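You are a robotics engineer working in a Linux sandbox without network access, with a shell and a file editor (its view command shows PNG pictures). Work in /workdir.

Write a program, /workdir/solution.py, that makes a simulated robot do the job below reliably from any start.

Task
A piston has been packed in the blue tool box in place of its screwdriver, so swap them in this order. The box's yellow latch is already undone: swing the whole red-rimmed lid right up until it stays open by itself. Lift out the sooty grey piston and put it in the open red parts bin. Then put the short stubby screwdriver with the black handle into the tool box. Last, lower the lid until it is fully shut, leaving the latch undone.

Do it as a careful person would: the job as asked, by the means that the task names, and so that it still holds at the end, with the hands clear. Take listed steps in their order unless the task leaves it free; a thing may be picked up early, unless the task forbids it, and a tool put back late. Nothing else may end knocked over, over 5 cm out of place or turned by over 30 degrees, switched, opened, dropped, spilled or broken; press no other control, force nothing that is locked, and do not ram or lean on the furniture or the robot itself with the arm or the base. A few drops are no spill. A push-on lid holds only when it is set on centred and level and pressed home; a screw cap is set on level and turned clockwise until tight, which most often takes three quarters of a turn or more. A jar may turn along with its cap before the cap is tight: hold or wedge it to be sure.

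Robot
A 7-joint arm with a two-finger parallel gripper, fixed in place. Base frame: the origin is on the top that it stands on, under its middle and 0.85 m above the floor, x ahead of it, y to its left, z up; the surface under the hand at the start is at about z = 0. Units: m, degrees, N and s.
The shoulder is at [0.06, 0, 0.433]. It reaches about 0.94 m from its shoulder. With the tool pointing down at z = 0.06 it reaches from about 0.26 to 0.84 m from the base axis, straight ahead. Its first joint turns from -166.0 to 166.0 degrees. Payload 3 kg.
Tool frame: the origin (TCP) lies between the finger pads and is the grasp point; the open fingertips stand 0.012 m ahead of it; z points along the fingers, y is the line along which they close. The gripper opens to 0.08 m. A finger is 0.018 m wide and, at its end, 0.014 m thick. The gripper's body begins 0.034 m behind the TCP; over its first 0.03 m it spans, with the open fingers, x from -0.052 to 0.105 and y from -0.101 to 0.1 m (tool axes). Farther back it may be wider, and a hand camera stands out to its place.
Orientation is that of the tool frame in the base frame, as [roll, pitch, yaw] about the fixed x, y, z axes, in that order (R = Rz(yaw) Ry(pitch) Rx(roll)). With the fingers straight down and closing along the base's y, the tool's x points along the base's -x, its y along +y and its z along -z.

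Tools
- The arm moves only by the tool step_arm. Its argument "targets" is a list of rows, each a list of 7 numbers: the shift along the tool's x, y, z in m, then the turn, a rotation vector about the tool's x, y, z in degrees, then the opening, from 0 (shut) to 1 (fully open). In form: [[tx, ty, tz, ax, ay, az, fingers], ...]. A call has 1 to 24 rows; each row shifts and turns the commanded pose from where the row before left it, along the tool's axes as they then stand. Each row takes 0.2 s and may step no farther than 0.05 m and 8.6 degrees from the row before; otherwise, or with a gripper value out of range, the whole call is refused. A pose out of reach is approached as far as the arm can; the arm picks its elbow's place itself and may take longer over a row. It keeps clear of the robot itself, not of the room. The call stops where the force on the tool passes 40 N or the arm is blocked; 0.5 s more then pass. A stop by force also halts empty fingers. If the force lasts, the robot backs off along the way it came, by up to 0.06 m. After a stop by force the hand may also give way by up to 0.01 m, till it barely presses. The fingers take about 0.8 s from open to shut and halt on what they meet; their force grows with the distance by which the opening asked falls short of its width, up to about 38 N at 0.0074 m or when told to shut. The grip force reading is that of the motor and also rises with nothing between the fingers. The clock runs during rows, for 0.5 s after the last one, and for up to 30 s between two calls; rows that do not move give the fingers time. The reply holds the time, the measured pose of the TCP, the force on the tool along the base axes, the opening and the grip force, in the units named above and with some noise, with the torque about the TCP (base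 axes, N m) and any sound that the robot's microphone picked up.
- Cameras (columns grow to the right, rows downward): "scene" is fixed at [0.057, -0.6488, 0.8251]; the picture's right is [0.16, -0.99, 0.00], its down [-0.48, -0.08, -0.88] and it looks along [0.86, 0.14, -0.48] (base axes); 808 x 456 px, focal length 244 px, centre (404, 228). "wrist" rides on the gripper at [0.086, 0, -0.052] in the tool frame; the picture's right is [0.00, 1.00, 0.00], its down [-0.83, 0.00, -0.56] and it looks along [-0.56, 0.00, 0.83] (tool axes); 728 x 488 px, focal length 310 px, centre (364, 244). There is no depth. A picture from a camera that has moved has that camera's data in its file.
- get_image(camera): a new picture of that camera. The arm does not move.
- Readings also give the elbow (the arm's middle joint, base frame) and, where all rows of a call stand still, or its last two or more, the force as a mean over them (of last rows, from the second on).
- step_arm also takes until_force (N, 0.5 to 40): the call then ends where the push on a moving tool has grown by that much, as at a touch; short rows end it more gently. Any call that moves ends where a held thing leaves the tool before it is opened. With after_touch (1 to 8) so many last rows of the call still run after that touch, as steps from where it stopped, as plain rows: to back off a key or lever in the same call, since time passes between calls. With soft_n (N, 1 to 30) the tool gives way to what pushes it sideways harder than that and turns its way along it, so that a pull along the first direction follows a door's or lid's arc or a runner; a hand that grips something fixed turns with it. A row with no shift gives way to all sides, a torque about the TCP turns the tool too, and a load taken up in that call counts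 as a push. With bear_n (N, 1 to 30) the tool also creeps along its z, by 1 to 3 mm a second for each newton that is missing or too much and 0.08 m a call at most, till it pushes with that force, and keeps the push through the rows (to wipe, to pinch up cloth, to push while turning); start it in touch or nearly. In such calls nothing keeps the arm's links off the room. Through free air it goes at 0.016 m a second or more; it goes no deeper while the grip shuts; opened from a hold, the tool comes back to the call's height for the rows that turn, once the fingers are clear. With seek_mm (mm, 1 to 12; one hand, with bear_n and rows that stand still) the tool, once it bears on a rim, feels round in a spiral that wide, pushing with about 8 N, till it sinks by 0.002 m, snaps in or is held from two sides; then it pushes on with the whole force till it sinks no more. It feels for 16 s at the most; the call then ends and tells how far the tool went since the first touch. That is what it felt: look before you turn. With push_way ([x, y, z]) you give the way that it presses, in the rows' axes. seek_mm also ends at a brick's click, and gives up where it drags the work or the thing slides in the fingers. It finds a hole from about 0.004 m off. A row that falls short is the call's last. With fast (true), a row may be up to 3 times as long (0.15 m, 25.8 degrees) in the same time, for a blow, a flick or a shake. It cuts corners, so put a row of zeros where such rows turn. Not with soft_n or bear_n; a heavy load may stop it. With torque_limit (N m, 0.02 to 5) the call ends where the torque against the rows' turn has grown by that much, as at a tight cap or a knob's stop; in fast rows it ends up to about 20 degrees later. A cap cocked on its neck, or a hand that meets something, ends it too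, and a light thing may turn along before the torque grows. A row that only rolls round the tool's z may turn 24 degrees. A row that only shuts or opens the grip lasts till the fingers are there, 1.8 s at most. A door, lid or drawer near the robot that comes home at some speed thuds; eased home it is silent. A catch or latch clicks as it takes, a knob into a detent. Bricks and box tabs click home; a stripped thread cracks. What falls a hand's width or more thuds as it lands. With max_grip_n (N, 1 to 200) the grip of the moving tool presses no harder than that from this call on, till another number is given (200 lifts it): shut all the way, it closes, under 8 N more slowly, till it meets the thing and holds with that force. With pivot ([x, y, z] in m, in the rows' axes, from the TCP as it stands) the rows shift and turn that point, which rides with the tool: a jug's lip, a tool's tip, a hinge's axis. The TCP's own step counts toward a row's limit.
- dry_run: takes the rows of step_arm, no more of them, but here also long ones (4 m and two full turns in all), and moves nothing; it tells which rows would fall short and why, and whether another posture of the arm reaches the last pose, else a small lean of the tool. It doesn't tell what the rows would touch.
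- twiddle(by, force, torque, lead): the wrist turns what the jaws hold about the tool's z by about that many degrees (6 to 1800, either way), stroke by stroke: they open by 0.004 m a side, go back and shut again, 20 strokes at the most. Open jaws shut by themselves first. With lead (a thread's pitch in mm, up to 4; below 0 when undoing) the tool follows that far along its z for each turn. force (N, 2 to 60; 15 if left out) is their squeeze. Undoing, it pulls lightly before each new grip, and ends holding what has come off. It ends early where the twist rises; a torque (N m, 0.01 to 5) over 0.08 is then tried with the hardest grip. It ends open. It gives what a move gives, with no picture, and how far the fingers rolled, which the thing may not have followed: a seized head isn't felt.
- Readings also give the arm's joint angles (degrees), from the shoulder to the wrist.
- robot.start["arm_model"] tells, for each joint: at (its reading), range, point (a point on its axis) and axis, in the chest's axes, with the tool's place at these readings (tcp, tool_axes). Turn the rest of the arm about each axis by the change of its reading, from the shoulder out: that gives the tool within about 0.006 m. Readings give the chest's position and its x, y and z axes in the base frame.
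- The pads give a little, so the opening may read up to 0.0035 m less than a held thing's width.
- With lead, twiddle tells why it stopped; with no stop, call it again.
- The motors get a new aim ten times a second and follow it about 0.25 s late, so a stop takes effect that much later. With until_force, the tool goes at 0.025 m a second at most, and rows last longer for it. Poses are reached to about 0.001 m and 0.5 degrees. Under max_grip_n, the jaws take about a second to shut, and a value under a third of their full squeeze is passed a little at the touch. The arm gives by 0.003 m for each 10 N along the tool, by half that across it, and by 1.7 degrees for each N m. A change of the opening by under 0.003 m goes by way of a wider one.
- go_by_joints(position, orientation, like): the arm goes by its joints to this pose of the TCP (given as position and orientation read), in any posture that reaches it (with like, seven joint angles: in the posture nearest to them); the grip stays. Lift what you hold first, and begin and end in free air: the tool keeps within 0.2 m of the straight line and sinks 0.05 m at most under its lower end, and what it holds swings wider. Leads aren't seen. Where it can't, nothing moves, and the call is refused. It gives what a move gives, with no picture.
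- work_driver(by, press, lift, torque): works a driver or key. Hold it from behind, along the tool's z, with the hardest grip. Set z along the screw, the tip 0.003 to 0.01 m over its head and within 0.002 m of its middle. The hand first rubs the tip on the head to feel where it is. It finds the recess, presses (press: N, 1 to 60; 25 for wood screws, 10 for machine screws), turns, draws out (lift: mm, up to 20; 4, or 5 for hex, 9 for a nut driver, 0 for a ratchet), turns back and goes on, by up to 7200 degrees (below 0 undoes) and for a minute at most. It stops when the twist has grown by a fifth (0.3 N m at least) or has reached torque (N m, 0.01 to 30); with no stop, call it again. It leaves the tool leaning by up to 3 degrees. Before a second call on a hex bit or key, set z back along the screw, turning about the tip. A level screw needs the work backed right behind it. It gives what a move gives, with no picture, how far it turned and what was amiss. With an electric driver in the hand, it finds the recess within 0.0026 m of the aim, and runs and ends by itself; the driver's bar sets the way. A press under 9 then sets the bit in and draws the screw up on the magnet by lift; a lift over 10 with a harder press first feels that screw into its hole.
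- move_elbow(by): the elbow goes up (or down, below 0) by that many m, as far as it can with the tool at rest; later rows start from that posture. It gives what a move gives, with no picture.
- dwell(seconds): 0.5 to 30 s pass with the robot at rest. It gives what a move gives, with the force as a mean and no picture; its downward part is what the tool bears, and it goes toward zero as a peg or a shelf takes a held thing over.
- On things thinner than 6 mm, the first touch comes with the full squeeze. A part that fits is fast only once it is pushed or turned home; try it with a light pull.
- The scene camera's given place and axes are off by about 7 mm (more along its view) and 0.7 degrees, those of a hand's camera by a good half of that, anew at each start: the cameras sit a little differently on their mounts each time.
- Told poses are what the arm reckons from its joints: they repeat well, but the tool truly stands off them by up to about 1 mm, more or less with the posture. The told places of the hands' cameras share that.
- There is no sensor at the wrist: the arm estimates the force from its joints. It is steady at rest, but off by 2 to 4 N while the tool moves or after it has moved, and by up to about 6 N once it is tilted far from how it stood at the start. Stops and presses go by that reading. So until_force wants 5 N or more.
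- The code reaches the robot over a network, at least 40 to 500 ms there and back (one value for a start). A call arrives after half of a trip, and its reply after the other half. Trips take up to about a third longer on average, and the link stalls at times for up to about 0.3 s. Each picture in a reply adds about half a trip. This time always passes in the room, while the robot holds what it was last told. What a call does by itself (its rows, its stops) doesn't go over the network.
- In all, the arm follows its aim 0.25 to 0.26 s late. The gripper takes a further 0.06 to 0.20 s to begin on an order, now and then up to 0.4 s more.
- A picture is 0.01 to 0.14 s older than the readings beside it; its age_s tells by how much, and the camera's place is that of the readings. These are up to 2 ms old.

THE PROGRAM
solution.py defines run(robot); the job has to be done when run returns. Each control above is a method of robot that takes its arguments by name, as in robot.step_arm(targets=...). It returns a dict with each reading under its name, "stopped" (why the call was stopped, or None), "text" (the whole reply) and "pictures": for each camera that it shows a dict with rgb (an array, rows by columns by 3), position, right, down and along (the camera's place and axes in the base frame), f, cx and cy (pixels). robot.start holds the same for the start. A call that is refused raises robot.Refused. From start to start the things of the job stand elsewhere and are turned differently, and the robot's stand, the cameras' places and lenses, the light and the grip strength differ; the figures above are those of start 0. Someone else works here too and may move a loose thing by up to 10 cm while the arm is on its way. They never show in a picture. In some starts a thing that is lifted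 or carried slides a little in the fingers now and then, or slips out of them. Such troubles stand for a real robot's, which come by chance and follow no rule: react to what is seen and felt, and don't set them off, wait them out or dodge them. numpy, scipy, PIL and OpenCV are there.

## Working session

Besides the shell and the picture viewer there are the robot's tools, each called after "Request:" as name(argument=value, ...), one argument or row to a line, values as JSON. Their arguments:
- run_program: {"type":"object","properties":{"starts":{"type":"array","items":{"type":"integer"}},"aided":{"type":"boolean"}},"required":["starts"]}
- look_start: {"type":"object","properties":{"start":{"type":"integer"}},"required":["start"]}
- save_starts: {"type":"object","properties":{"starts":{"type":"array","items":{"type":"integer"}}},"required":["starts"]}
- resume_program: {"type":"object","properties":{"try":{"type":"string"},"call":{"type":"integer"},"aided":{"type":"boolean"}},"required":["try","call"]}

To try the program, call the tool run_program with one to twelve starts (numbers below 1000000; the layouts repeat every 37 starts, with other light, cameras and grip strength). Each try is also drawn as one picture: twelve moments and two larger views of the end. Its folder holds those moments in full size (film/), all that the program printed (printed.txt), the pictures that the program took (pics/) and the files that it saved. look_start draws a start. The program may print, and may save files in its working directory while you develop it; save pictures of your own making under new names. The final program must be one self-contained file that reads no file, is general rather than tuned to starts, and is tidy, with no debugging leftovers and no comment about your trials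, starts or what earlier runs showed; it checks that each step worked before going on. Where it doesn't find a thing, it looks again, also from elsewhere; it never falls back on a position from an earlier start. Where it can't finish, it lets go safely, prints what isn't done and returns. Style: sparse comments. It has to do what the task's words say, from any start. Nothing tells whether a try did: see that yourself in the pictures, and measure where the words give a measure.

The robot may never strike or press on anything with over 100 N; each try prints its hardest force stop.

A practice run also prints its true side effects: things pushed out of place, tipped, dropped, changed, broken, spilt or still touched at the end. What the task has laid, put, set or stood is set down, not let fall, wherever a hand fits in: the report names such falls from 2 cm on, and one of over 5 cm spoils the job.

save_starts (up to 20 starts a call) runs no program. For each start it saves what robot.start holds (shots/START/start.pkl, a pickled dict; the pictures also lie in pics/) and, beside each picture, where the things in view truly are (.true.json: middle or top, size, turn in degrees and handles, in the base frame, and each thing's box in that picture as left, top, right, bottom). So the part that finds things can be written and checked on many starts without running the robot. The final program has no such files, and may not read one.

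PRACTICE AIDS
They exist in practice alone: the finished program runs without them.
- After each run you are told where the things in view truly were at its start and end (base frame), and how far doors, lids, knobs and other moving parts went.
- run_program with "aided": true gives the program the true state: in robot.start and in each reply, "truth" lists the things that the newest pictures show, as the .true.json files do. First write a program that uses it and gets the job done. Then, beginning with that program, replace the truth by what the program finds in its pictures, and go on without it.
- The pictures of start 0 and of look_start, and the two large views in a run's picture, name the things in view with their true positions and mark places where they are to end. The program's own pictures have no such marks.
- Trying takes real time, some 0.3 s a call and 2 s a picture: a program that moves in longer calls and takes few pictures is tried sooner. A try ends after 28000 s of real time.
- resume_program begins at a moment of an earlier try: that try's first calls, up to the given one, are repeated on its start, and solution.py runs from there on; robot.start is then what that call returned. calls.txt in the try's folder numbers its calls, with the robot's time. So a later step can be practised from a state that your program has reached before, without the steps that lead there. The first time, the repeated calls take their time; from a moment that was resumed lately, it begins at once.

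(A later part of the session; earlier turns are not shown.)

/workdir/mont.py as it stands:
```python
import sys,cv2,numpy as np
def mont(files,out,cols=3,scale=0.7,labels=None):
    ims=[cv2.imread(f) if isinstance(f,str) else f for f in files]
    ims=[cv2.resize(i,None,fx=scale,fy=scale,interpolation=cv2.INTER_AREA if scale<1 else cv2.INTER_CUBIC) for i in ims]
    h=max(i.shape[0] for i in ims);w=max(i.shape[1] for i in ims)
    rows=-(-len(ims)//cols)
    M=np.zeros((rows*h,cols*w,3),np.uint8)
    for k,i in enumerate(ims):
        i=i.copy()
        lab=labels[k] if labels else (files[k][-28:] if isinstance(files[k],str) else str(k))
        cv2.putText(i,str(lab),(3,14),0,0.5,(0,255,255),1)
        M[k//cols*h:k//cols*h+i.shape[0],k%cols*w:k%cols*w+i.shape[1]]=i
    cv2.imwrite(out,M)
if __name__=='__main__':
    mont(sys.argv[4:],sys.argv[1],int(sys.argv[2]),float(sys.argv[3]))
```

View /workdir/v/m1.png

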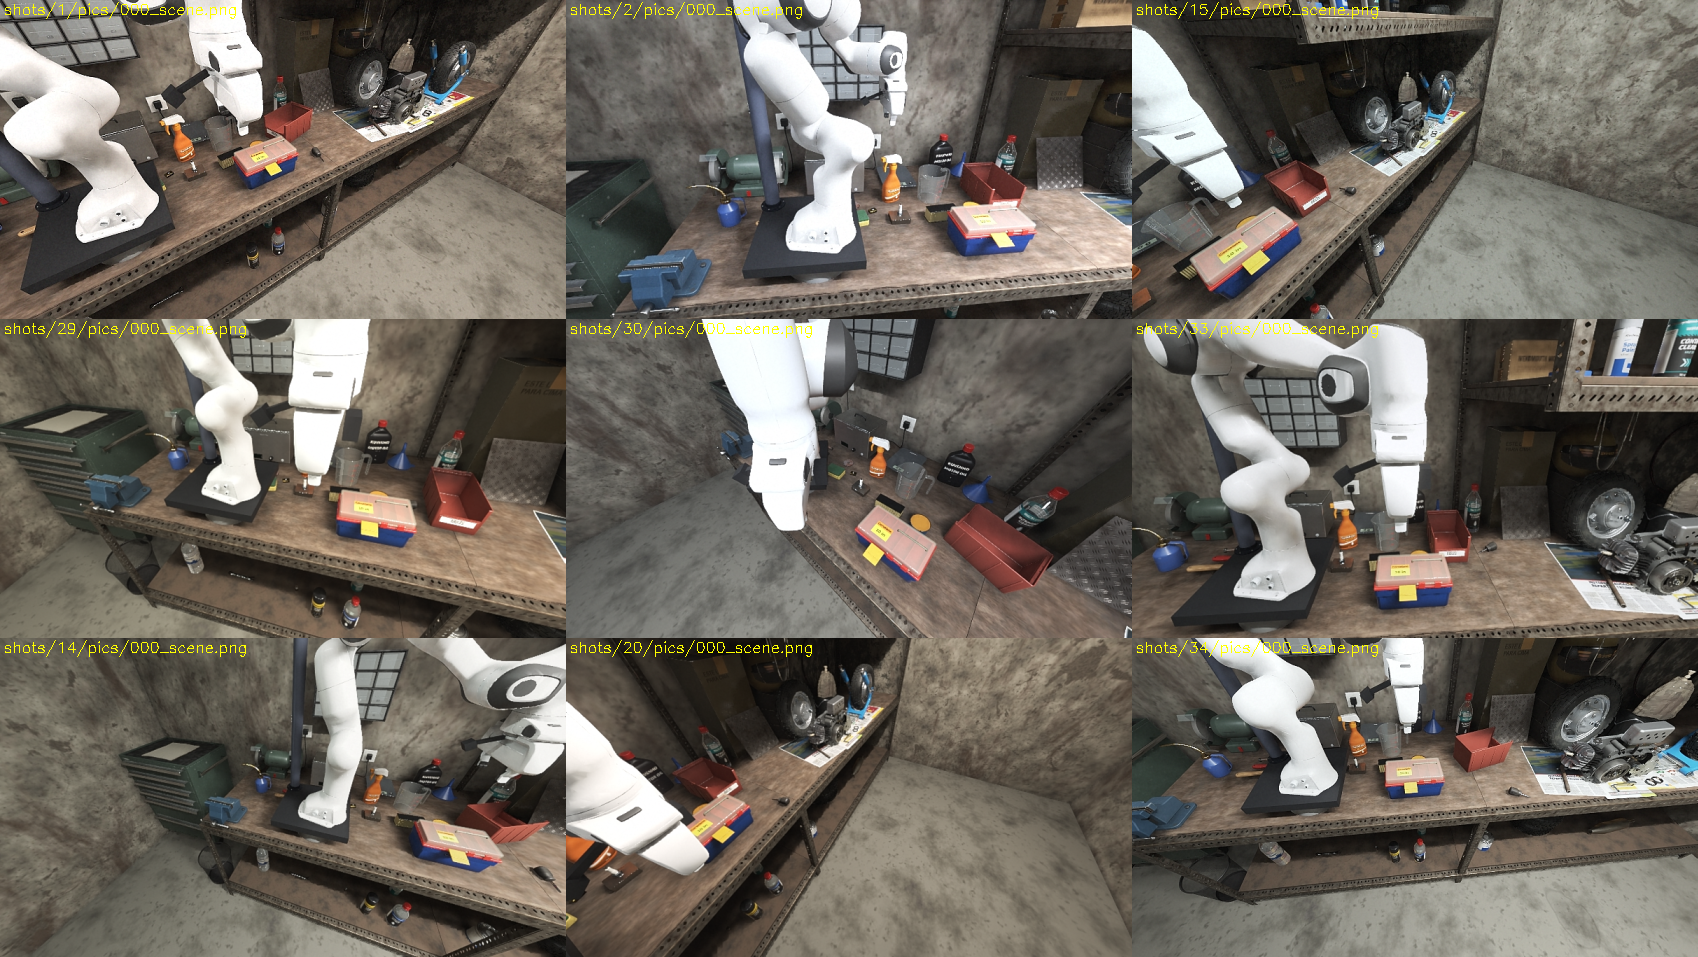

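View /workdir/v/m2.png

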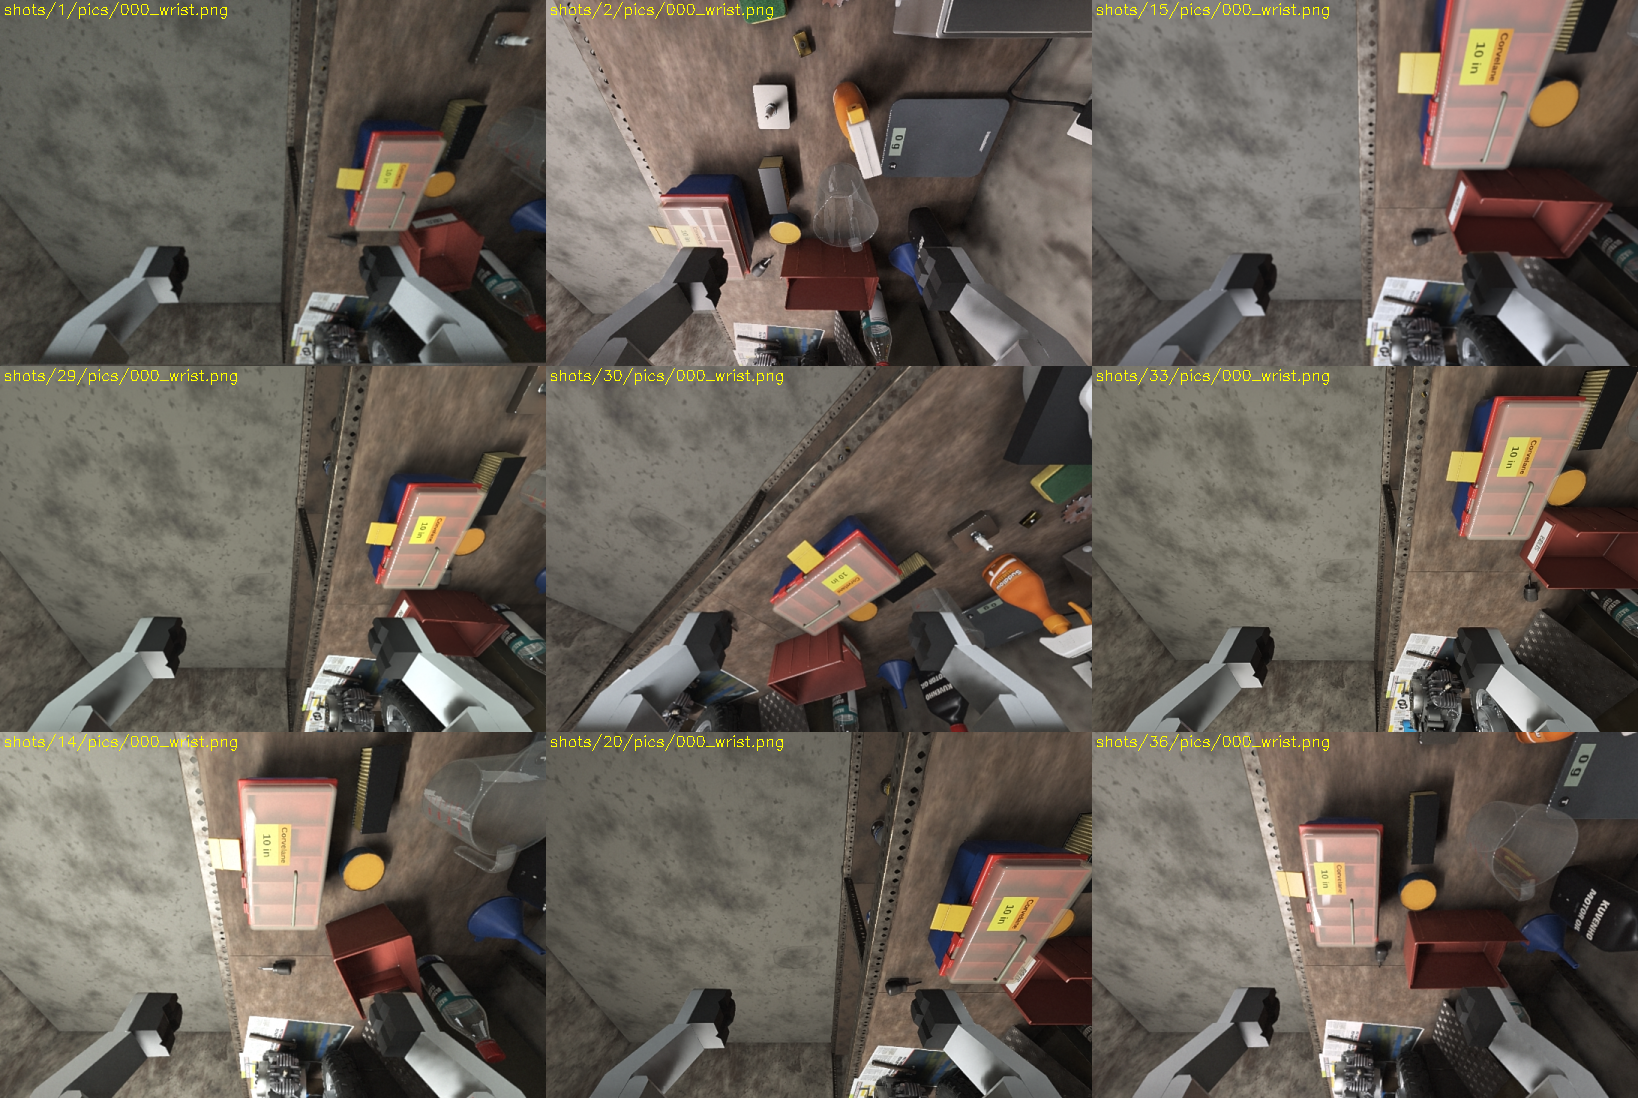

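```bash
cd /workdir; cat > base.py <<'E'
import numpy as np, cv2, pickle, json
from scipy.spatial.transform import Rotation as Rot

def unit(v):
    v=np.asarray(v,float); return v/np.linalg.norm(v)
def frame(z,y):
    z=unit(z); y=np.asarray(y,float); y=unit(y-z*(y@z)); return np.column_stack([np.cross(y,z),y,z])
def rot(axis,deg): return Rot.from_rotvec(unit(axis)*np.radians(deg)).as_matrix()
CAM=np.array([0.086,0,-0.052]); CAMR=rot([0,1,0],-34.2)
def cam_pose(eye,target,right):
    R=frame(np.array(target,float)-eye,right)@CAMR.T
    return np.array(eye)-R@CAM,R
class Arm:
    def __init__(s,robot):
        s.robot=robot; s.take(robot.start); s.cp,s.cR=s.p.copy(),s.R.copy(); s.g=min(1,s.w/0.08); s.n=0
        if robot.start['grip_force']>5: s.g=0
    def take(s,r):
        s.r=r; s.p=np.array(r['position']); s.R=Rot.from_euler('xyz',r['orientation'],degrees=True).as_matrix(); s.w=r['grip_width']; s.f=np.array(r['wrist_force'])
        return r
    def path(s,poses,g=None,step=0.04,turn=8,**kw):
        if g is not None: s.g=g
        rows=[];p,R=s.cp,s.cR;P=[]
        for p1,R1 in poses:
            p1=np.asarray(p1,float)
            rv=Rot.from_matrix(R.T@R1).as_rotvec()
            n=int(max(1,np.ceil(np.linalg.norm(p1-p)/step),np.ceil(np.degrees(np.linalg.norm(rv))/turn)))
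            d=(p1-p)/n;dR=Rot.from_rotvec(rv/n).as_matrix()
            for i in range(n):
                rows.append([*map(float,R.T@d),*map(float,np.degrees(rv/n)),float(s.g)]); p=p+d;R=R@dR;P.append((p,R))
        for i in range(0,len(rows),24):
            r=s.take(s.robot.step_arm(targets=rows[i:i+24],**kw))
            s.cp,s.cR=P[min(i+24,len(rows))-1]
            if r['stopped']:
                print('STOP',r['stopped'],s.p,s.f); s.cp,s.cR=s.p.copy(),s.R.copy(); return r['stopped']
        print('at',s.p,'err',np.round(s.p-s.cp,4),round(np.degrees(Rot.from_matrix(s.R.T@s.cR).magnitude()),1),'f',s.f,'w',s.w,s.r['joint angles'],list(s.r.get('pictures',{})))
    def go(s,p,R=None,**kw): return s.path([(p,s.cR if R is None else R)],**kw)
    def snap(s,name,cam='wrist'):
        r=s.robot.get_image(camera=cam); pic=r['pictures'][cam]
        pickle.dump(dict(pic=pic,truth=r.get('truth'),p=s.p,R=s.R),open(f'{name}.pkl','wb')); return pic
E
cat base.py > solution.py; cat >> solution.py <<'E'
def run(robot):
    a=Arm(robot)
    c=np.array([0.45,0,0.09])
    a.go(*cam_pose([0.45,0,0.42],c,[0,1,0])); print(a.r['text']); print(a.r.keys()); a.snap('top'); 
    a.go(*cam_pose([0.70,0.1,0.42],[0.75,0.1,0],[0,1,0])); a.snap('far'); print(a.r.get('truth'))
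    a.go(*cam_pose([0.45,-0.25,0.35],c,[-1,0.3,0]));
    a.go(*cam_pose([0.5,-0.24,0.2],[0.5,-0.07,0.09],[-1,0,0])); a.snap('front'); a.snap('s','scene')
    a.go(*cam_pose([0.5,-0.28,0.35],c,[0,1,0]));
    a.go(*cam_pose([0.5,-0.28,0.3],c,[1,0,0]));
    a.go(*cam_pose([0.5,-0.23,0.11],[0.5,-0.07,0.08],[1,0,0])); a.snap('front2'); a.snap('s2','scene')
    print(robot.dry_run(targets=[[0,0,-0.1,0,0,0,1],[0,1,0,0,0,0,1]]))
E
```

```text
(no output)
```

Request:
run_program(
  starts=[5],
  aided=true,
)

```text
start 5: the program ran to its end; ended at 20 s after 14 calls; force stops 0; side effects: none; picture: runs/003_start5/film.png
truly, at the start (base frame, m): tool box lid middle [0.45, 0.004, 0.096], turned to -0.0 degrees (shut 0.0, open 100.0); parts bin top [0.753, 0.176, 0.004], turned -93.0 degrees; stubby screwdriver middle [0.884, 0.018, 0.017], turned 45.0 degrees; clear organiser cover middle [0.451, 0.004, 0.118], turned to -0.0 degrees (shut 0.0, open 85.0); yellow latch middle [0.429, -0.093, 0.102], turned to 79.8 degrees (shut 0.0, open 80.0); left red clip middle [0.474, -0.066, 0.104], turned to -0.0 degrees (shut 0.0, open 80.0); right red clip middle [0.524, -0.066, 0.104], turned to -0.0 degrees (shut 0.0, open 80.0); blue tool box middle [0.45, 0.0, 0.044], turned 0.0 degrees; new air filter middle [0.35, 0.15, 0.027], turned 4.0 degrees; open grease tin middle [0.49, 0.16, 0.018], turned 0.0 degrees
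truly, at the end (base frame, m): tool box lid middle [0.45, 0.004, 0.096], turned to -0.0 degrees (shut 0.0, open 100.0); stubby screwdriver middle [0.884, 0.018, 0.017], turned 45.0 degrees; yellow latch middle [0.429, -0.093, 0.102], turned to 79.8 degrees (shut 0.0, open 80.0); left red clip middle [0.474, -0.066, 0.104], turned to -0.0 degrees (shut 0.0, open 80.0); right red clip middle [0.524, -0.066, 0.104], turned to -0.0 degrees (shut 0.0, open 80.0); blue tool box middle [0.45, 0.0, 0.044], turned 0.0 degrees; clear organiser cover middle [0.451, 0.004, 0.118], turned to -0.0 degrees (shut 0.0, open 85.0); new air filter middle [0.35, 0.15, 0.027], turned 4.0 degrees; parts bin middle [0.753, 0.176, 0.063], turned -93.0 degrees; new spark plug middle [0.18, 0.16, 0.044], turned 0.0 degrees; spark plug stand middle [0.18, 0.16, 0.011], turned 0.0 degrees
truly, parts that move: tool box lid turns from 0 (shut) to 100 (open) degrees: -0 at the start, -0 to -0 on the way, -0 at the end; clear organiser cover turns from 0 (shut) to 85 (open) degrees: -0 at the start, -0 to -0 on the way, -0 at the end; yellow latch turns from 0 (shut) to 80 (open) degrees: 79.8 at the start, 79.8 to 79.8 on the way, 79.8 at the end; left red clip turns from 0 (shut) to 80 (open) degrees: -0 at the start, -0 to -0 on the way, -0 at the end; right red clip turns from 0 (shut) to 80 (open) degrees: -0 at the start, -0 to -0 on the way, -0 at the end
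16 -0.152   0.054 ] err [-0.0084 -0.0041  0.002 ] 0.4 f [-2.   0.   4.3] w 0.0801 [-34.8, 87.9, -10.8, 68.8, 67.2, 134.0, 18.0] []
{'stopped': None, 'text': 'would fall short: row 1, 2 (row 1: joint 2 at its end (1 is at the shoulder); short by 0.047 m and 0.0 degrees; no clear posture reaches the last pose from here)', 'would fall short': 'row 1, 2 (row 1: joint 2 at its end (1 is at the shoulder); short by 0.047 m and 0.0 degrees; no clear posture reaches the last pose from here)', 'truth': [{'name': 'tool box lid', 'centre': [0.45, 0.004, 0.096], 'handles': [[0.54, -0.063, 0.094]], 'moves': 'turns', 'axis': [-1.0, 0.0, 0.0], 'pivot': [0.45, 0.073, 0.089], 'now': -0.0, 'shut_open': [0.0, 100.0]}, {'name': 'stubby screwdriver', 'centre': [0.884, 0.018, 0.017], 'size': [0.095, 0.036, 0.033], 'yaw': 45.0, 'tilt': 0, 'foot_top_z': [0.0, 0.033], 'handles': [[0.866, 0.0, 0.016]]}, {'name': 'yellow latch', 'centre': [0.429, -0.093, 0.102], 'handles': [[0.429, -0.112, 0.099]], 'moves': 'turns', 'axis': [-1.0, 0.0, 0.0], 'pivot': [0.429, -0.069, 0.104], 'now': 79.8, 'shut_open': [0.0, 80.0]}, {'name': 'left red clip', 'centre': [0.474, -0.066, 0.104], 'handles': [[0.474, -0.066, 0.111]], 'moves': 'turns', 'axis': [1.0, 0.0, 0.0], 'pivot': [0.474, -0.066, 0.095], 'now': -0.0, 'shut_open': [0.0, 80.0]}, {'name': 'right red clip', 'centre': [0.524, -0.066, 0.104], 'handles': [[0.524, -0.066, 0.111]], 'moves': 'turns', 'axis': [1.0, 0.0, 0.0], 'pivot': [0.524, -0.066, 0.095], 'now': -0.0, 'shut_open': [0.0, 80.0]}, {'name': 'blue tool box', 'centre': [0.45, 0.0, 0.044], 'size': [0.24, 0.137, 0.088], 'yaw': 0.0, 'tilt': 0, 'foot_top_z': [0.0, 0.088]}, {'name': 'clear organiser cover', 'centre': [0.451, 0.004, 0.118], 'handles': [[0.5, 0.019, 0.131]], 'moves': 'turns', 'axis': [-1.0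, 0.0, 0.0], 'pivot': [0.45, 0.068, 0.099], 'now': -0.0, 'shut_open': [0.0, 85.0]}, {'name': 'new air filter', 'centre': [0.35, 0.15, 0.027], 'size': [0.122, 0.044, 0.054], 'yaw': 4.0, 'tilt': 0, 'foot_top_z': [0.0, 0.054]}, {'name': 'parts bin', 'centre': [0.753, 0.176, 0.063], 'size': [0.15, 0.235, 0.125], 'yaw': -93.0, 'tilt': 0, 'foot_top_z': [0.0, 0.125], 'handles': [[0.639, 0.182, 0.065]]}, {'name': 'new spark plug', 'centre': [0.18, 0.16, 0.044], 'size': [0.023, 0.02, 0.074], 'yaw': 0.0, 'tilt': 0, 'foot_top_z': [0.008, 0.081]}, {'name': 'spark plug stand', 'centre': [0.18, 0.16, 0.011], 'size': [0.08, 0.06, 0.022], 'yaw': 0.0, 'tilt': 0, 'foot_top_z': [0.0, 0.022]}], 'pictures': {}}
```

```bash
cd /workdir; ls -R runs/003_start5; cut -c1-250 runs/003_start5/printed.txt; cat runs/003_start5/calls.txt | cut -c1-200
```

```text
runs/003_start5:
calls.txt
far.pkl
film
film.png
front.pkl
front2.pkl
pics
printed.txt
s.pkl
s2.pkl
solution.py
top.pkl

runs/003_start5/film:
00_0s.png
01_0s.png
02_8s.png
03_8s.png
04_11s.png
05_11s.png
06_17s.png
07_17s.png
08_20s.png
09_20s.png
10_20s.png
11_20s.png

runs/003_start5/pics:
000_scene.json
000_scene.png
000_wrist.json
000_wrist.png
002_wrist.json
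002_wrist.png
004_wrist.json
004_wrist.png
008_wrist.json
008_wrist.png
009_scene.json
009_scene.png
014_wrist.json
014_wrist.png
015_scene.json
015_scene.png
at [4.916e-01 2.000e-04 3.283e-01] err [-0.0003  0.0002 -0.0004] 0.1 f [0.6 1.2 2.5] w 0.0801 [-3.3, 8.5, 3.4, 121.6, -0.3, 84.2, 0.5] []
clock: 1.7
position: [0.4916, 0.0002, 0.3283]
orientation: [180.0, -34.3, 179.9]
wrist_force: [0.6, 1.2, 2.5]
wrist_torque: [-0.12, -0.62, 0.17]
grip_width: 0.0801
grip_force: 0.1
joint angles: [-3.3, 8.5, 3.4, 121.6, -0.3, 84.2, 0.5]
elbow: [0.1879, -0.0021, 0.7329]
joints allow a turn about the tool's z of: [120.0, -210.0]
chest position: [-0.0, -0.0001, 0.433]
chest axes: [[1.0, 0.0, 0.0], [0.0, 1.0, 0.0], [0.0, 0.0, 1.0]]
dict_keys(['stopped', 'text', 'clock', 'position', 'orientation', 'wrist_force', 'wrist_torque', 'grip_width', 'grip_force', 'joint angles', 'elbow', "joints allow a turn about the tool's z of", 'chest position', 'chest axes', 'truth', 'pictures'])
at [0.745  0.0971 0.3336] err [-0.0074 -0.0029 -0.0006] 0.3 f [0.3 0.7 1.8] w 0.0801 [5.8, 67.7, 5.0, 22.7, -1.0, 116.9, 8.6] []
[{'name': 'tool box lid', 'centre': [0.45, 0.004, 0.096], 'handles': [[0.54, -0.063, 0.094]], 'moves': 'turns', 'axis': [-1.0, 0.0, 0.0], 'pivot': [0.45, 0.073, 0.089], 'now': -0.0, 'shut_open': [0.0, 100.0]}, {'name': 'parts bin', 'top': [0.753, 0.1
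at [ 0.4508 -0.1599  0.3134] err [-0.0081 -0.0027  0.0009] 0.2 f [1.3 0.7 0.9] w 0.0801 [-24.6, -5.8, 0.2, 142.6, 8.2, 53.9, -110.5] []
at [ 0.4919 -0.1432  0.1857] err [-0.0081 -0.0027  0.0001] 0.2 f [0.2 0.2 0.1] w 0.0801 [-26.0, 16.4, 2.8, 137.8, 32.2, 40.1, -140.6] []
at [ 0.5206 -0.2162  0.2815] err [-0.0087 -0.0026  0.001 ] 0.4 f [ 0.6  1.7 -0.6] w 0.0801 [-20.9, 45.7, -12.9, 78.8, 17.3, 119.5, -46.9] []
at [ 0.4786 -0.2356  0.213 ] err [-0.0085 -0.0028  0.0008] 0.3 f [-1.5  2.2 -0.1] w 0.0801 [-26.7, 57.5, -26.1, 87.4, 54.1, 128.6, 19.4] []
at [ 0.4916 -0.152   0.054 ] err [-0.0084 -0.0041  0.002 ] 0.4 f [-2.   0.   4.3] w 0.0801 [-34.8, 87.9, -10.8, 68.8, 67.2, 134.0, 18.0] []
{'stopped': None, 'text': 'would fall short: row 1, 2 (row 1: joint 2 at its end (1 is at the shoulder); short by 0.047 m and 0.0 degrees; no clear posture reaches the last pose from here)', 'would fall short': 'row 1, 2 (row 1: joint 2 at its end (1
1 1.7 s step_arm
2 1.9 s get_image
3 4.5 s step_arm
4 4.7 s get_image
5 8.4 s step_arm
6 10.0 s step_arm
7 10.3 s get_image
8 10.7 s get_image
9 14.2 s step_arm
10 17.2 s step_arm
11 19.0 s step_arm
12 19.3 s get_image
13 19.7 s get_image
14 20.1 s dry_run
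```

View /workdir/runs/003_start5/film.png

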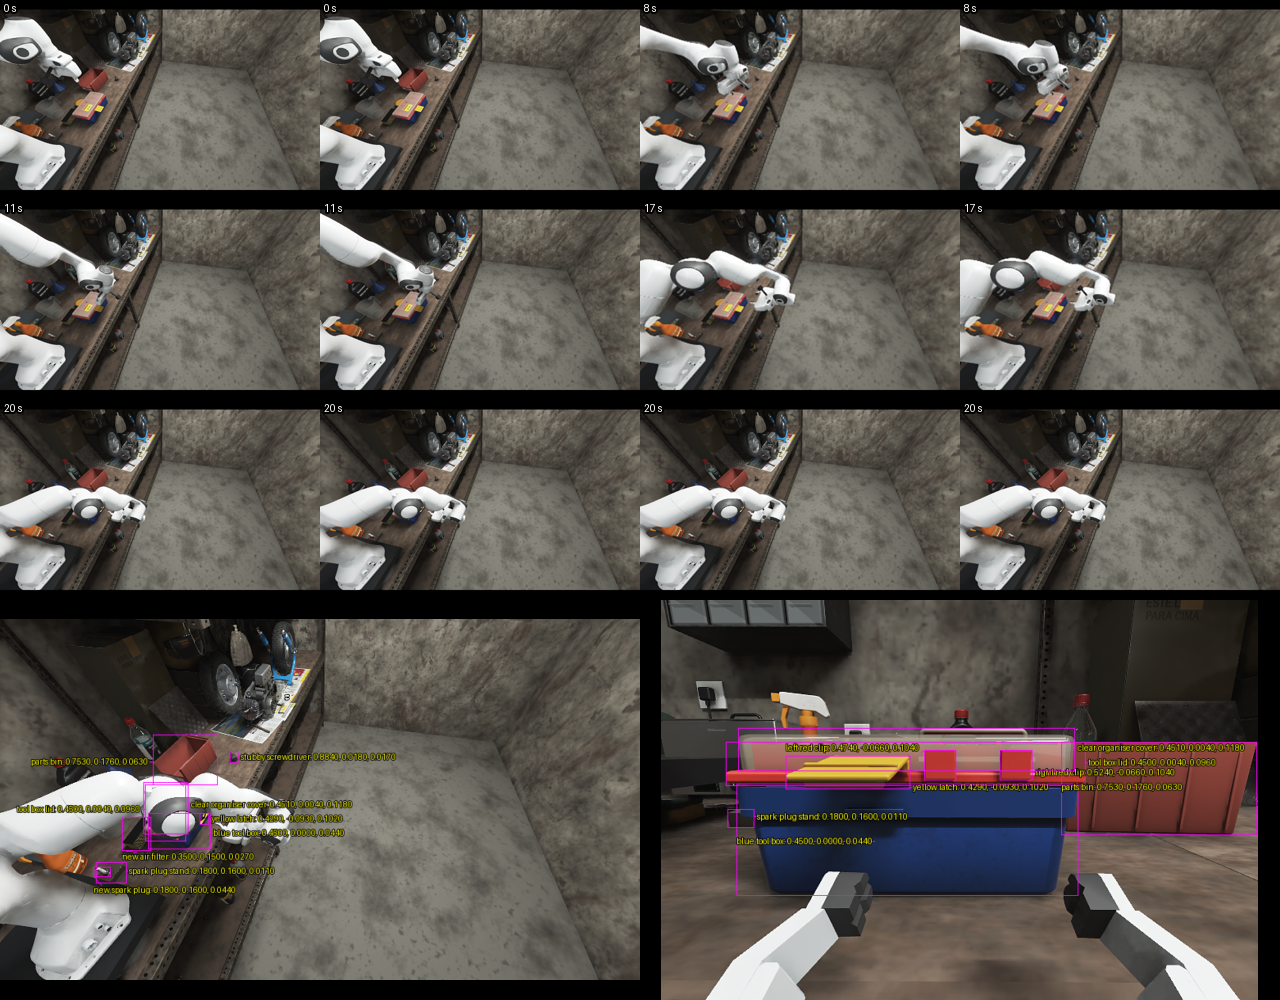

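```bash
cd /workdir; python mont.py v/m1.png 2 1.3 runs/003_start5/pics/{002,004,008,014}_wrist.png
```

```text
(no output)
```

View /workdir/v/m1.png

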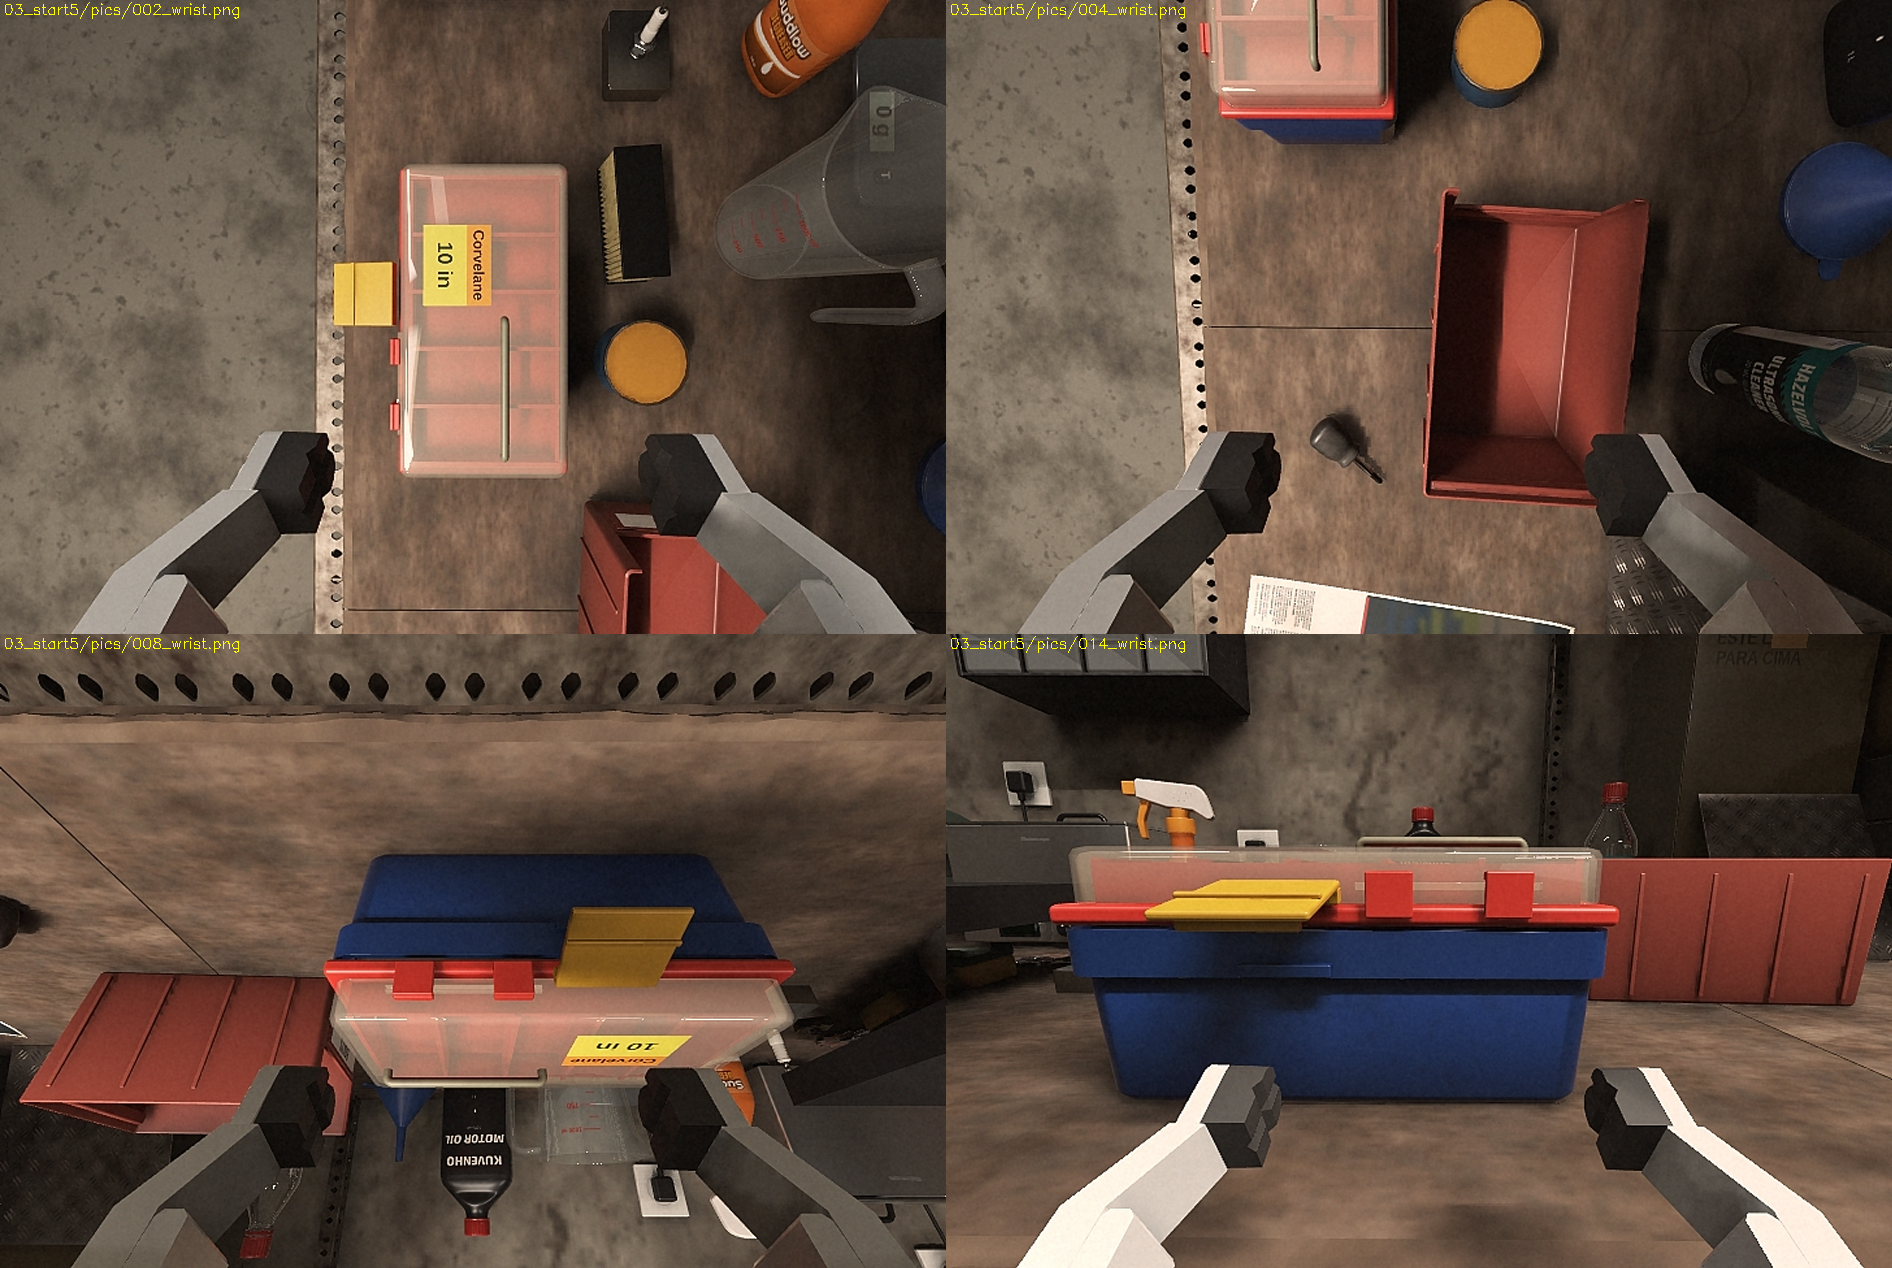

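```bash
cd /workdir; cat base.py > solution.py; cat >> solution.py <<'E'
def run(robot):
    a=Arm(robot)
    T={t['name']:t for t in robot.start['truth']}
    piv=np.array(T['tool box lid']['pivot']); ax=np.array([-1.,0,0])
    g=piv+[-0.021,-0.173,0.012]
    t=np.radians(55)
    R0=frame([0,np.sin(t),-np.cos(t)],[1,0,0])
    def arc(th): Q=rot(ax,th); return piv+Q@(g-piv),Q@R0
    a.go(g+[0,-0.06,0.2],frame([0,0,-1],[1,0,0]))
    a.go(g-R0[:,2]*0.05,R0); a.snap('pre')
    a.go(g,R0,step=0.01); a.snap('at')
    a.go(g,g=0,max_grip_n=12); a.snap('grip')
    for k in range(4):
        a.path([arc(th) for th in np.linspace(k*24.5,(k+1)*24.5,7)[1:]])
        print([(t['name'],t.get('now'),t['centre']) for t in robot.get_image(camera='scene')['truth'] if 'box' in t['name'] or 'latch' in t['name']])
    a.go(a.cp,g=1)
    a.go(a.cp-a.cR[:,2]*0.06); a.snap('open')
    c=piv+[0,-0.073,-0.05]
    a.go(c+[0,-0.03,0.36],frame([0,0,-1],[1,0,0]))
    a.go(*cam_pose(c+[0,-0.02,0.38],c,[0,1,0])); a.snap('in1')
    a.go(*cam_pose(c+[0,-0.1,0.38],c,[-1,0.1,0]))
    a.go(*cam_pose(c+[0,-0.1,0.22],c,[-1,0,0])); a.snap('in2')
    a.go(c+[0,-0.1,0.35],frame([0,0,-1],[0,1,0]))
    S=robot.start['pictures']['scene']
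    p=np.array(S['position'])+0.33*np.array(S['along'])+[0,0,-0.13]
    r=np.array(S['right'])
    a.go([0.4,-0.4,0.5])
    for k,an in enumerate([90,180,270]):
        a.go(p,frame([0,0,-1],rot([0,0,1],an)@r)); a.snap(f'hand{k}','scene')
E
```

```text
(no output)
```

Request:
run_program(
  starts=[25],
  aided=true,
)

```text
start 25: the program crashed; ended at 14 s after 9 calls; force stops 0; side effects: tool box latch is still touched; picture: runs/004_start25/film.png
truly, at the start (base frame, m): tool box lid middle [0.45, 0.004, 0.096], turned to -0.0 degrees (shut 0.0, open 100.0); stubby screwdriver middle [0.859, -0.043, 0.017], turned 165.0 degrees; yellow latch middle [0.429, -0.093, 0.102], turned to 79.8 degrees (shut 0.0, open 80.0); left red clip middle [0.474, -0.066, 0.104], turned to -0.0 degrees (shut 0.0, open 80.0); right red clip middle [0.524, -0.066, 0.104], turned to -0.0 degrees (shut 0.0, open 80.0)
truly, at the end (base frame, m): tool box lid middle [0.45, 0.012, 0.124], turned to 24.6 degrees (shut 0.0, open 100.0); sooty piston middle [0.45, -0.007, 0.028], turned 0.0 degrees; stubby screwdriver middle [0.859, -0.043, 0.017], turned 165.0 degrees; blue tool box top [0.45, 0.003, 0.004], turned 0.0 degrees; yellow latch middle [0.429, -0.073, 0.17], turned to 79.8 degrees (shut 0.0, open 80.0); left red clip middle [0.474, -0.048, 0.161], turned to -0.0 degrees (shut 0.0, open 80.0); right red clip middle [0.524, -0.048, 0.161], turned to -0.0 degrees (shut 0.0, open 80.0); clear organiser cover middle [0.452, 0.021, 0.144], turned to -0.0 degrees (shut 0.0, open 85.0); blue tool box middle [0.45, -0.001, 0.044], turned 0.0 degrees; new air filter middle [0.35, 0.15, 0.027], turned 4.0 degrees; open grease tin middle [0.49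, 0.16, 0.018], turned 0.0 degrees; new spark plug middle [0.18, 0.16, 0.044], turned 0.0 degrees; spark plug stand middle [0.18, 0.16, 0.011], turned 0.0 degrees; measuring jug middle [0.37, 0.3, 0.073], turned 20.0 degrees; parts bin middle [0.721, 0.152, 0.063], turned -9.0 degrees
truly, parts that move: tool box lid turns from 0 (shut) to 100 (open) degrees: -0 at the start, -0 to 24.6 on the way, 24.6 at the end; yellow latch turns from 0 (shut) to 80 (open) degrees: 79.8 at the start, 79.8 to 79.9 on the way, 79.8 at the end; left red clip turns from 0 (shut) to 80 (open) degrees: -0 at the start, -0 to -0 on the way, -0 at the end; right red clip turns from 0 (shut) to 80 (open) degrees: -0 at the start, -0 to -0 on the way, -0 at the end; clear organiser cover turns from 0 (shut) to 85 (open) degrees: -0 at the start, -0 to -0 on the way, -0 at the end
at [ 0.4291 -0.1597  0.3007] err [ 0.0001  0.0003 -0.0003] 0.6 f [-1.   0.7 -0.7] w 0.0799 [-7.5, -13.0, -16.6, 154.4, -6.4, 38.2, 71.9] []
at [ 0.4293 -0.1406  0.1293] err [ 0.0003  0.0004 -0.0004] 0.4 f [-1.7  1.8  3.3] w 0.0799 [-15.7, 34.3, -20.8, 129.1, 54.7, 74.8, 9.1] []
at [ 0.4294 -0.1005  0.1014] err [ 0.0004 -0.0005  0.0004] 0.1 f [-1.4  1.   0.7] w 0.0799 [-14.0, 36.5, -17.4, 131.3, 59.5, 70.5, 7.7] []
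at [ 0.4293 -0.1003  0.1009] err [ 0.0003 -0.0003 -0.0001] 0.2 f [-1.   1.1  0.7] w 0.0499 [-14.0, 36.6, -17.3, 131.2, 59.5, 70.5, 7.7] []
at [ 0.4291 -0.0803  0.172 ] err [ 0.0001 -0.0009  0.0003] 0.4 f [-1.2  1.1 -0.6] w 0.0499 [1.5, 12.7, -20.8, 148.6, 52.1, 44.0, 25.1] []
Traceback (most recent call last):
  File "solution.py", line 54, in run
    print([(t['name'],t.get('now'),t['centre']) for t in robot.get_image(camera='scene')['truth'] if 'box' in t['name'] or 'latch' in t['name']])
                                   ~^^^^^^^^^^
KeyError: 'centre'
```

```bash
cd /workdir; sed -i "s/t\['centre'\]) for t/t.get('centre')) for t/" solution.py
```

```text
(no output)
```

Request:
run_program(
  starts=[25],
  aided=true,
)

```text
start 25: the program ran to its end; ended at 51 s after 32 calls; force stops 0; side effects: none; picture: runs/005_start25/film.png
truly, at the start (base frame, m): tool box lid middle [0.45, 0.004, 0.096], turned to -0.0 degrees (shut 0.0, open 100.0); stubby screwdriver middle [0.859, -0.043, 0.017], turned 165.0 degrees; yellow latch middle [0.429, -0.093, 0.102], turned to 79.8 degrees (shut 0.0, open 80.0); left red clip middle [0.474, -0.066, 0.104], turned to -0.0 degrees (shut 0.0, open 80.0); right red clip middle [0.524, -0.066, 0.104], turned to -0.0 degrees (shut 0.0, open 80.0)
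truly, at the end (base frame, m): tool box lid middle [0.449, 0.092, 0.156], turned to 100.0 degrees (shut 0.0, open 100.0); sooty piston middle [0.449, -0.006, 0.028], turned 0.0 degrees; stubby screwdriver middle [0.859, -0.043, 0.017], turned 165.0 degrees; blue tool box top [0.449, 0.004, 0.004], turned 0.0 degrees
truly, parts that move: tool box lid turns from 0 (shut) to 100 (open) degrees: -0 at the start, -0 to 100 on the way, 100 at the end; yellow latch turns from 0 (shut) to 80 (open) degrees: 79.8 at the start, 78.8 to 80 on the way, 80 at the end; left red clip turns from 0 (shut) to 80 (open) degrees: -0 at the start, -0 to -0 on the way, -0 at the end; right red clip turns from 0 (shut) to 80 (open) degrees: -0 at the start, -0 to -0 on the way, -0 at the end; clear organiser cover turns from 0 (shut) to 85 (open) degrees: -0 at the start, -0 to 0.4 on the way, 0.4 at the end; degreaser bottle trigger turns from 0 (shut) to 20 (open) degrees: -0 at the start, -0 to -0 on the way, -0 at the end
, 79.9, [0.43, -0.073, 0.169]), ('blue tool box', None, [0.451, 0.0, 0.044])]
at [ 0.4295 -0.032   0.2278] err [ 0.0005 -0.0006  0.0004] 0.3 f [ 1.7 -0.3 -0.5] w 0.0499 [9.7, -4.8, -15.5, 161.0, 10.7, 24.6, 74.6] []
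[('tool box lid', 48.9, [0.45, 0.032, 0.145]), ('yellow latch', 79.6, [0.429, -0.027, 0.222]), ('blue tool box', None, [0.45, 0.0, 0.044])]
at [0.4298 0.0347 0.2587] err [ 0.0008 -0.0007  0.0004] 0.4 f [ 4.5  0.4 -0.8] w 0.0499 [-22.8, -10.7, 34.1, 158.5, -20.6, 35.6, 118.3] []
[('tool box lid', 73.9, [0.45, 0.058, 0.157]), ('blue tool box', None, None), ('yellow latch', 79.0, [0.429, 0.037, 0.252]), ('blue tool box', None, [0.45, -0.002, 0.044])]
at [0.4291 0.1083 0.2588] err [ 0.0001 -0.0007  0.0002] 0.1 f [ 2.7 -4.  -0.9] w 0.0499 [-62.6, -37.1, 97.0, 146.6, -0.1, 52.0, 118.3] []
[('tool box lid', 97.5, [0.449, 0.089, 0.156]), ('blue tool box', None, None), ('yellow latch', 80.0, [0.429, 0.108, 0.251]), ('blue tool box', None, [0.449, 0.0, 0.044])]
at [0.4289 0.108  0.2588] err [-0.0001 -0.001   0.0002] 0.2 f [ 2.6 -2.4  4.2] w 0.0799 [-62.5, -37.0, 96.9, 146.7, -0.2, 51.8, 118.3] []
at [0.4291 0.1494 0.3038] err [ 0.0001 -0.0005  0.0013] 0.3 f [ 2.5 -2.5  4.2] w 0.0799 [-54.9, -46.3, 91.0, 141.0, 10.1, 62.4, 109.8] []
at [ 0.4505 -0.0315  0.3989] err [ 0.0005 -0.0015 -0.0001] 0.2 f [-2.6  2.7  1.8] w 0.0799 [-46.1, -32.4, 39.7, 148.4, 23.4, 60.0, 66.8] []
at [ 0.492  -0.016   0.3285] err [ 0.0001 -0.0008  0.0007] 0.2 f [1.7 0.9 4. ] w 0.0799 [-39.2, 11.0, 37.9, 121.2, -4.2, 84.5, 0.8] []
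at [ 0.4549 -0.037   0.3418] err [ 0.0009 -0.0006  0.0005] 0.3 f [ 1.6 -1.4  0.7] w 0.0799 [-34.0, -20.4, 35.6, 151.7, -10.0, 48.4, -78.6] []
at [ 0.4503 -0.024   0.1945] err [0.0003 0.0001 0.0013] 0.2 f [-0.7 -0.1  1.2] w 0.0799 [-39.8, 6.1, 34.2, 155.6, -36.7, 22.5, -61.3] []
at [ 0.4508 -0.1008  0.3896] err [ 0.0008 -0.0008  0.0006] 0.5 f [-0.2  0.5 -0.9] w 0.0799 [-47.6, -26.2, 32.2, 147.9, 16.9, 55.8, -27.4] []
at [ 0.4003 -0.3995  0.5004] err [0.0003 0.0005 0.0004] 0.2 f [0.8 0.4 0.8] w 0.0799 [-62.0, -6.4, 11.8, 115.5, 1.5, 70.9, -50.6] []
at [ 0.1677 -0.2386  0.3596] err [-0.0003 -0.0001 -0.0003] 0.3 f [0.6 0.8 1.1] w 0.0799 [-70.7, -52.0, 5.7, 172.6, 5.3, 59.6, -45.8] []
at [ 0.168  -0.2385  0.3595] err [-0.      0.     -0.0004] 0.3 f [0.5 0.5 0.7] w 0.0799 [-65.5, -51.8, -0.2, 172.7, -0.1, 59.3, -131.4] []
at [ 0.1679 -0.2385  0.3599] err [-0.0001  0.     -0.    ] 14.3 f [-0.9 -0.3  2.1] w 0.0799 [-64.4, -52.1, -1.4, 172.8, -1.3, 59.2, -206.1] []
```

```bash
cd /workdir; cat > pk.py <<'E'
import sys,pickle,cv2
from mont import mont
d=sys.argv[1];cols=int(sys.argv[2]);sc=float(sys.argv[3]);names=sys.argv[4:]
mont([pickle.load(open(f'{d}/{n}.pkl','rb'))['pic']['rgb'][:,:,::-1].copy() for n in names],'v/m1.png',cols,sc,names)
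E
python pk.py runs/005_start25 2 1.1 in1 in2 hand0 hand1 hand2 grip; python -c "
import pickle
print([t for t in pickle.load(open('runs/005_start25/in1.pkl','rb'))['truth'] if 'pist' in t['name'] or 'blue' in t['name']])"
```

```text
[{'name': 'sooty piston', 'centre': [0.449, -0.006, 0.028], 'size': [0.04, 0.04, 0.047], 'yaw': 0.0, 'tilt': 0, 'foot_top_z': [0.004, 0.051]}, {'name': 'blue tool box', 'top': [0.449, 0.004, 0.004], 'size': [0.21, 0.1], 'yaw': 0.0}, {'name': 'blue tool box', 'centre': [0.449, 0.0, 0.044], 'size': [0.24, 0.137, 0.088], 'yaw': 0.0, 'tilt': 0, 'foot_top_z': [0.0, 0.088]}]
```

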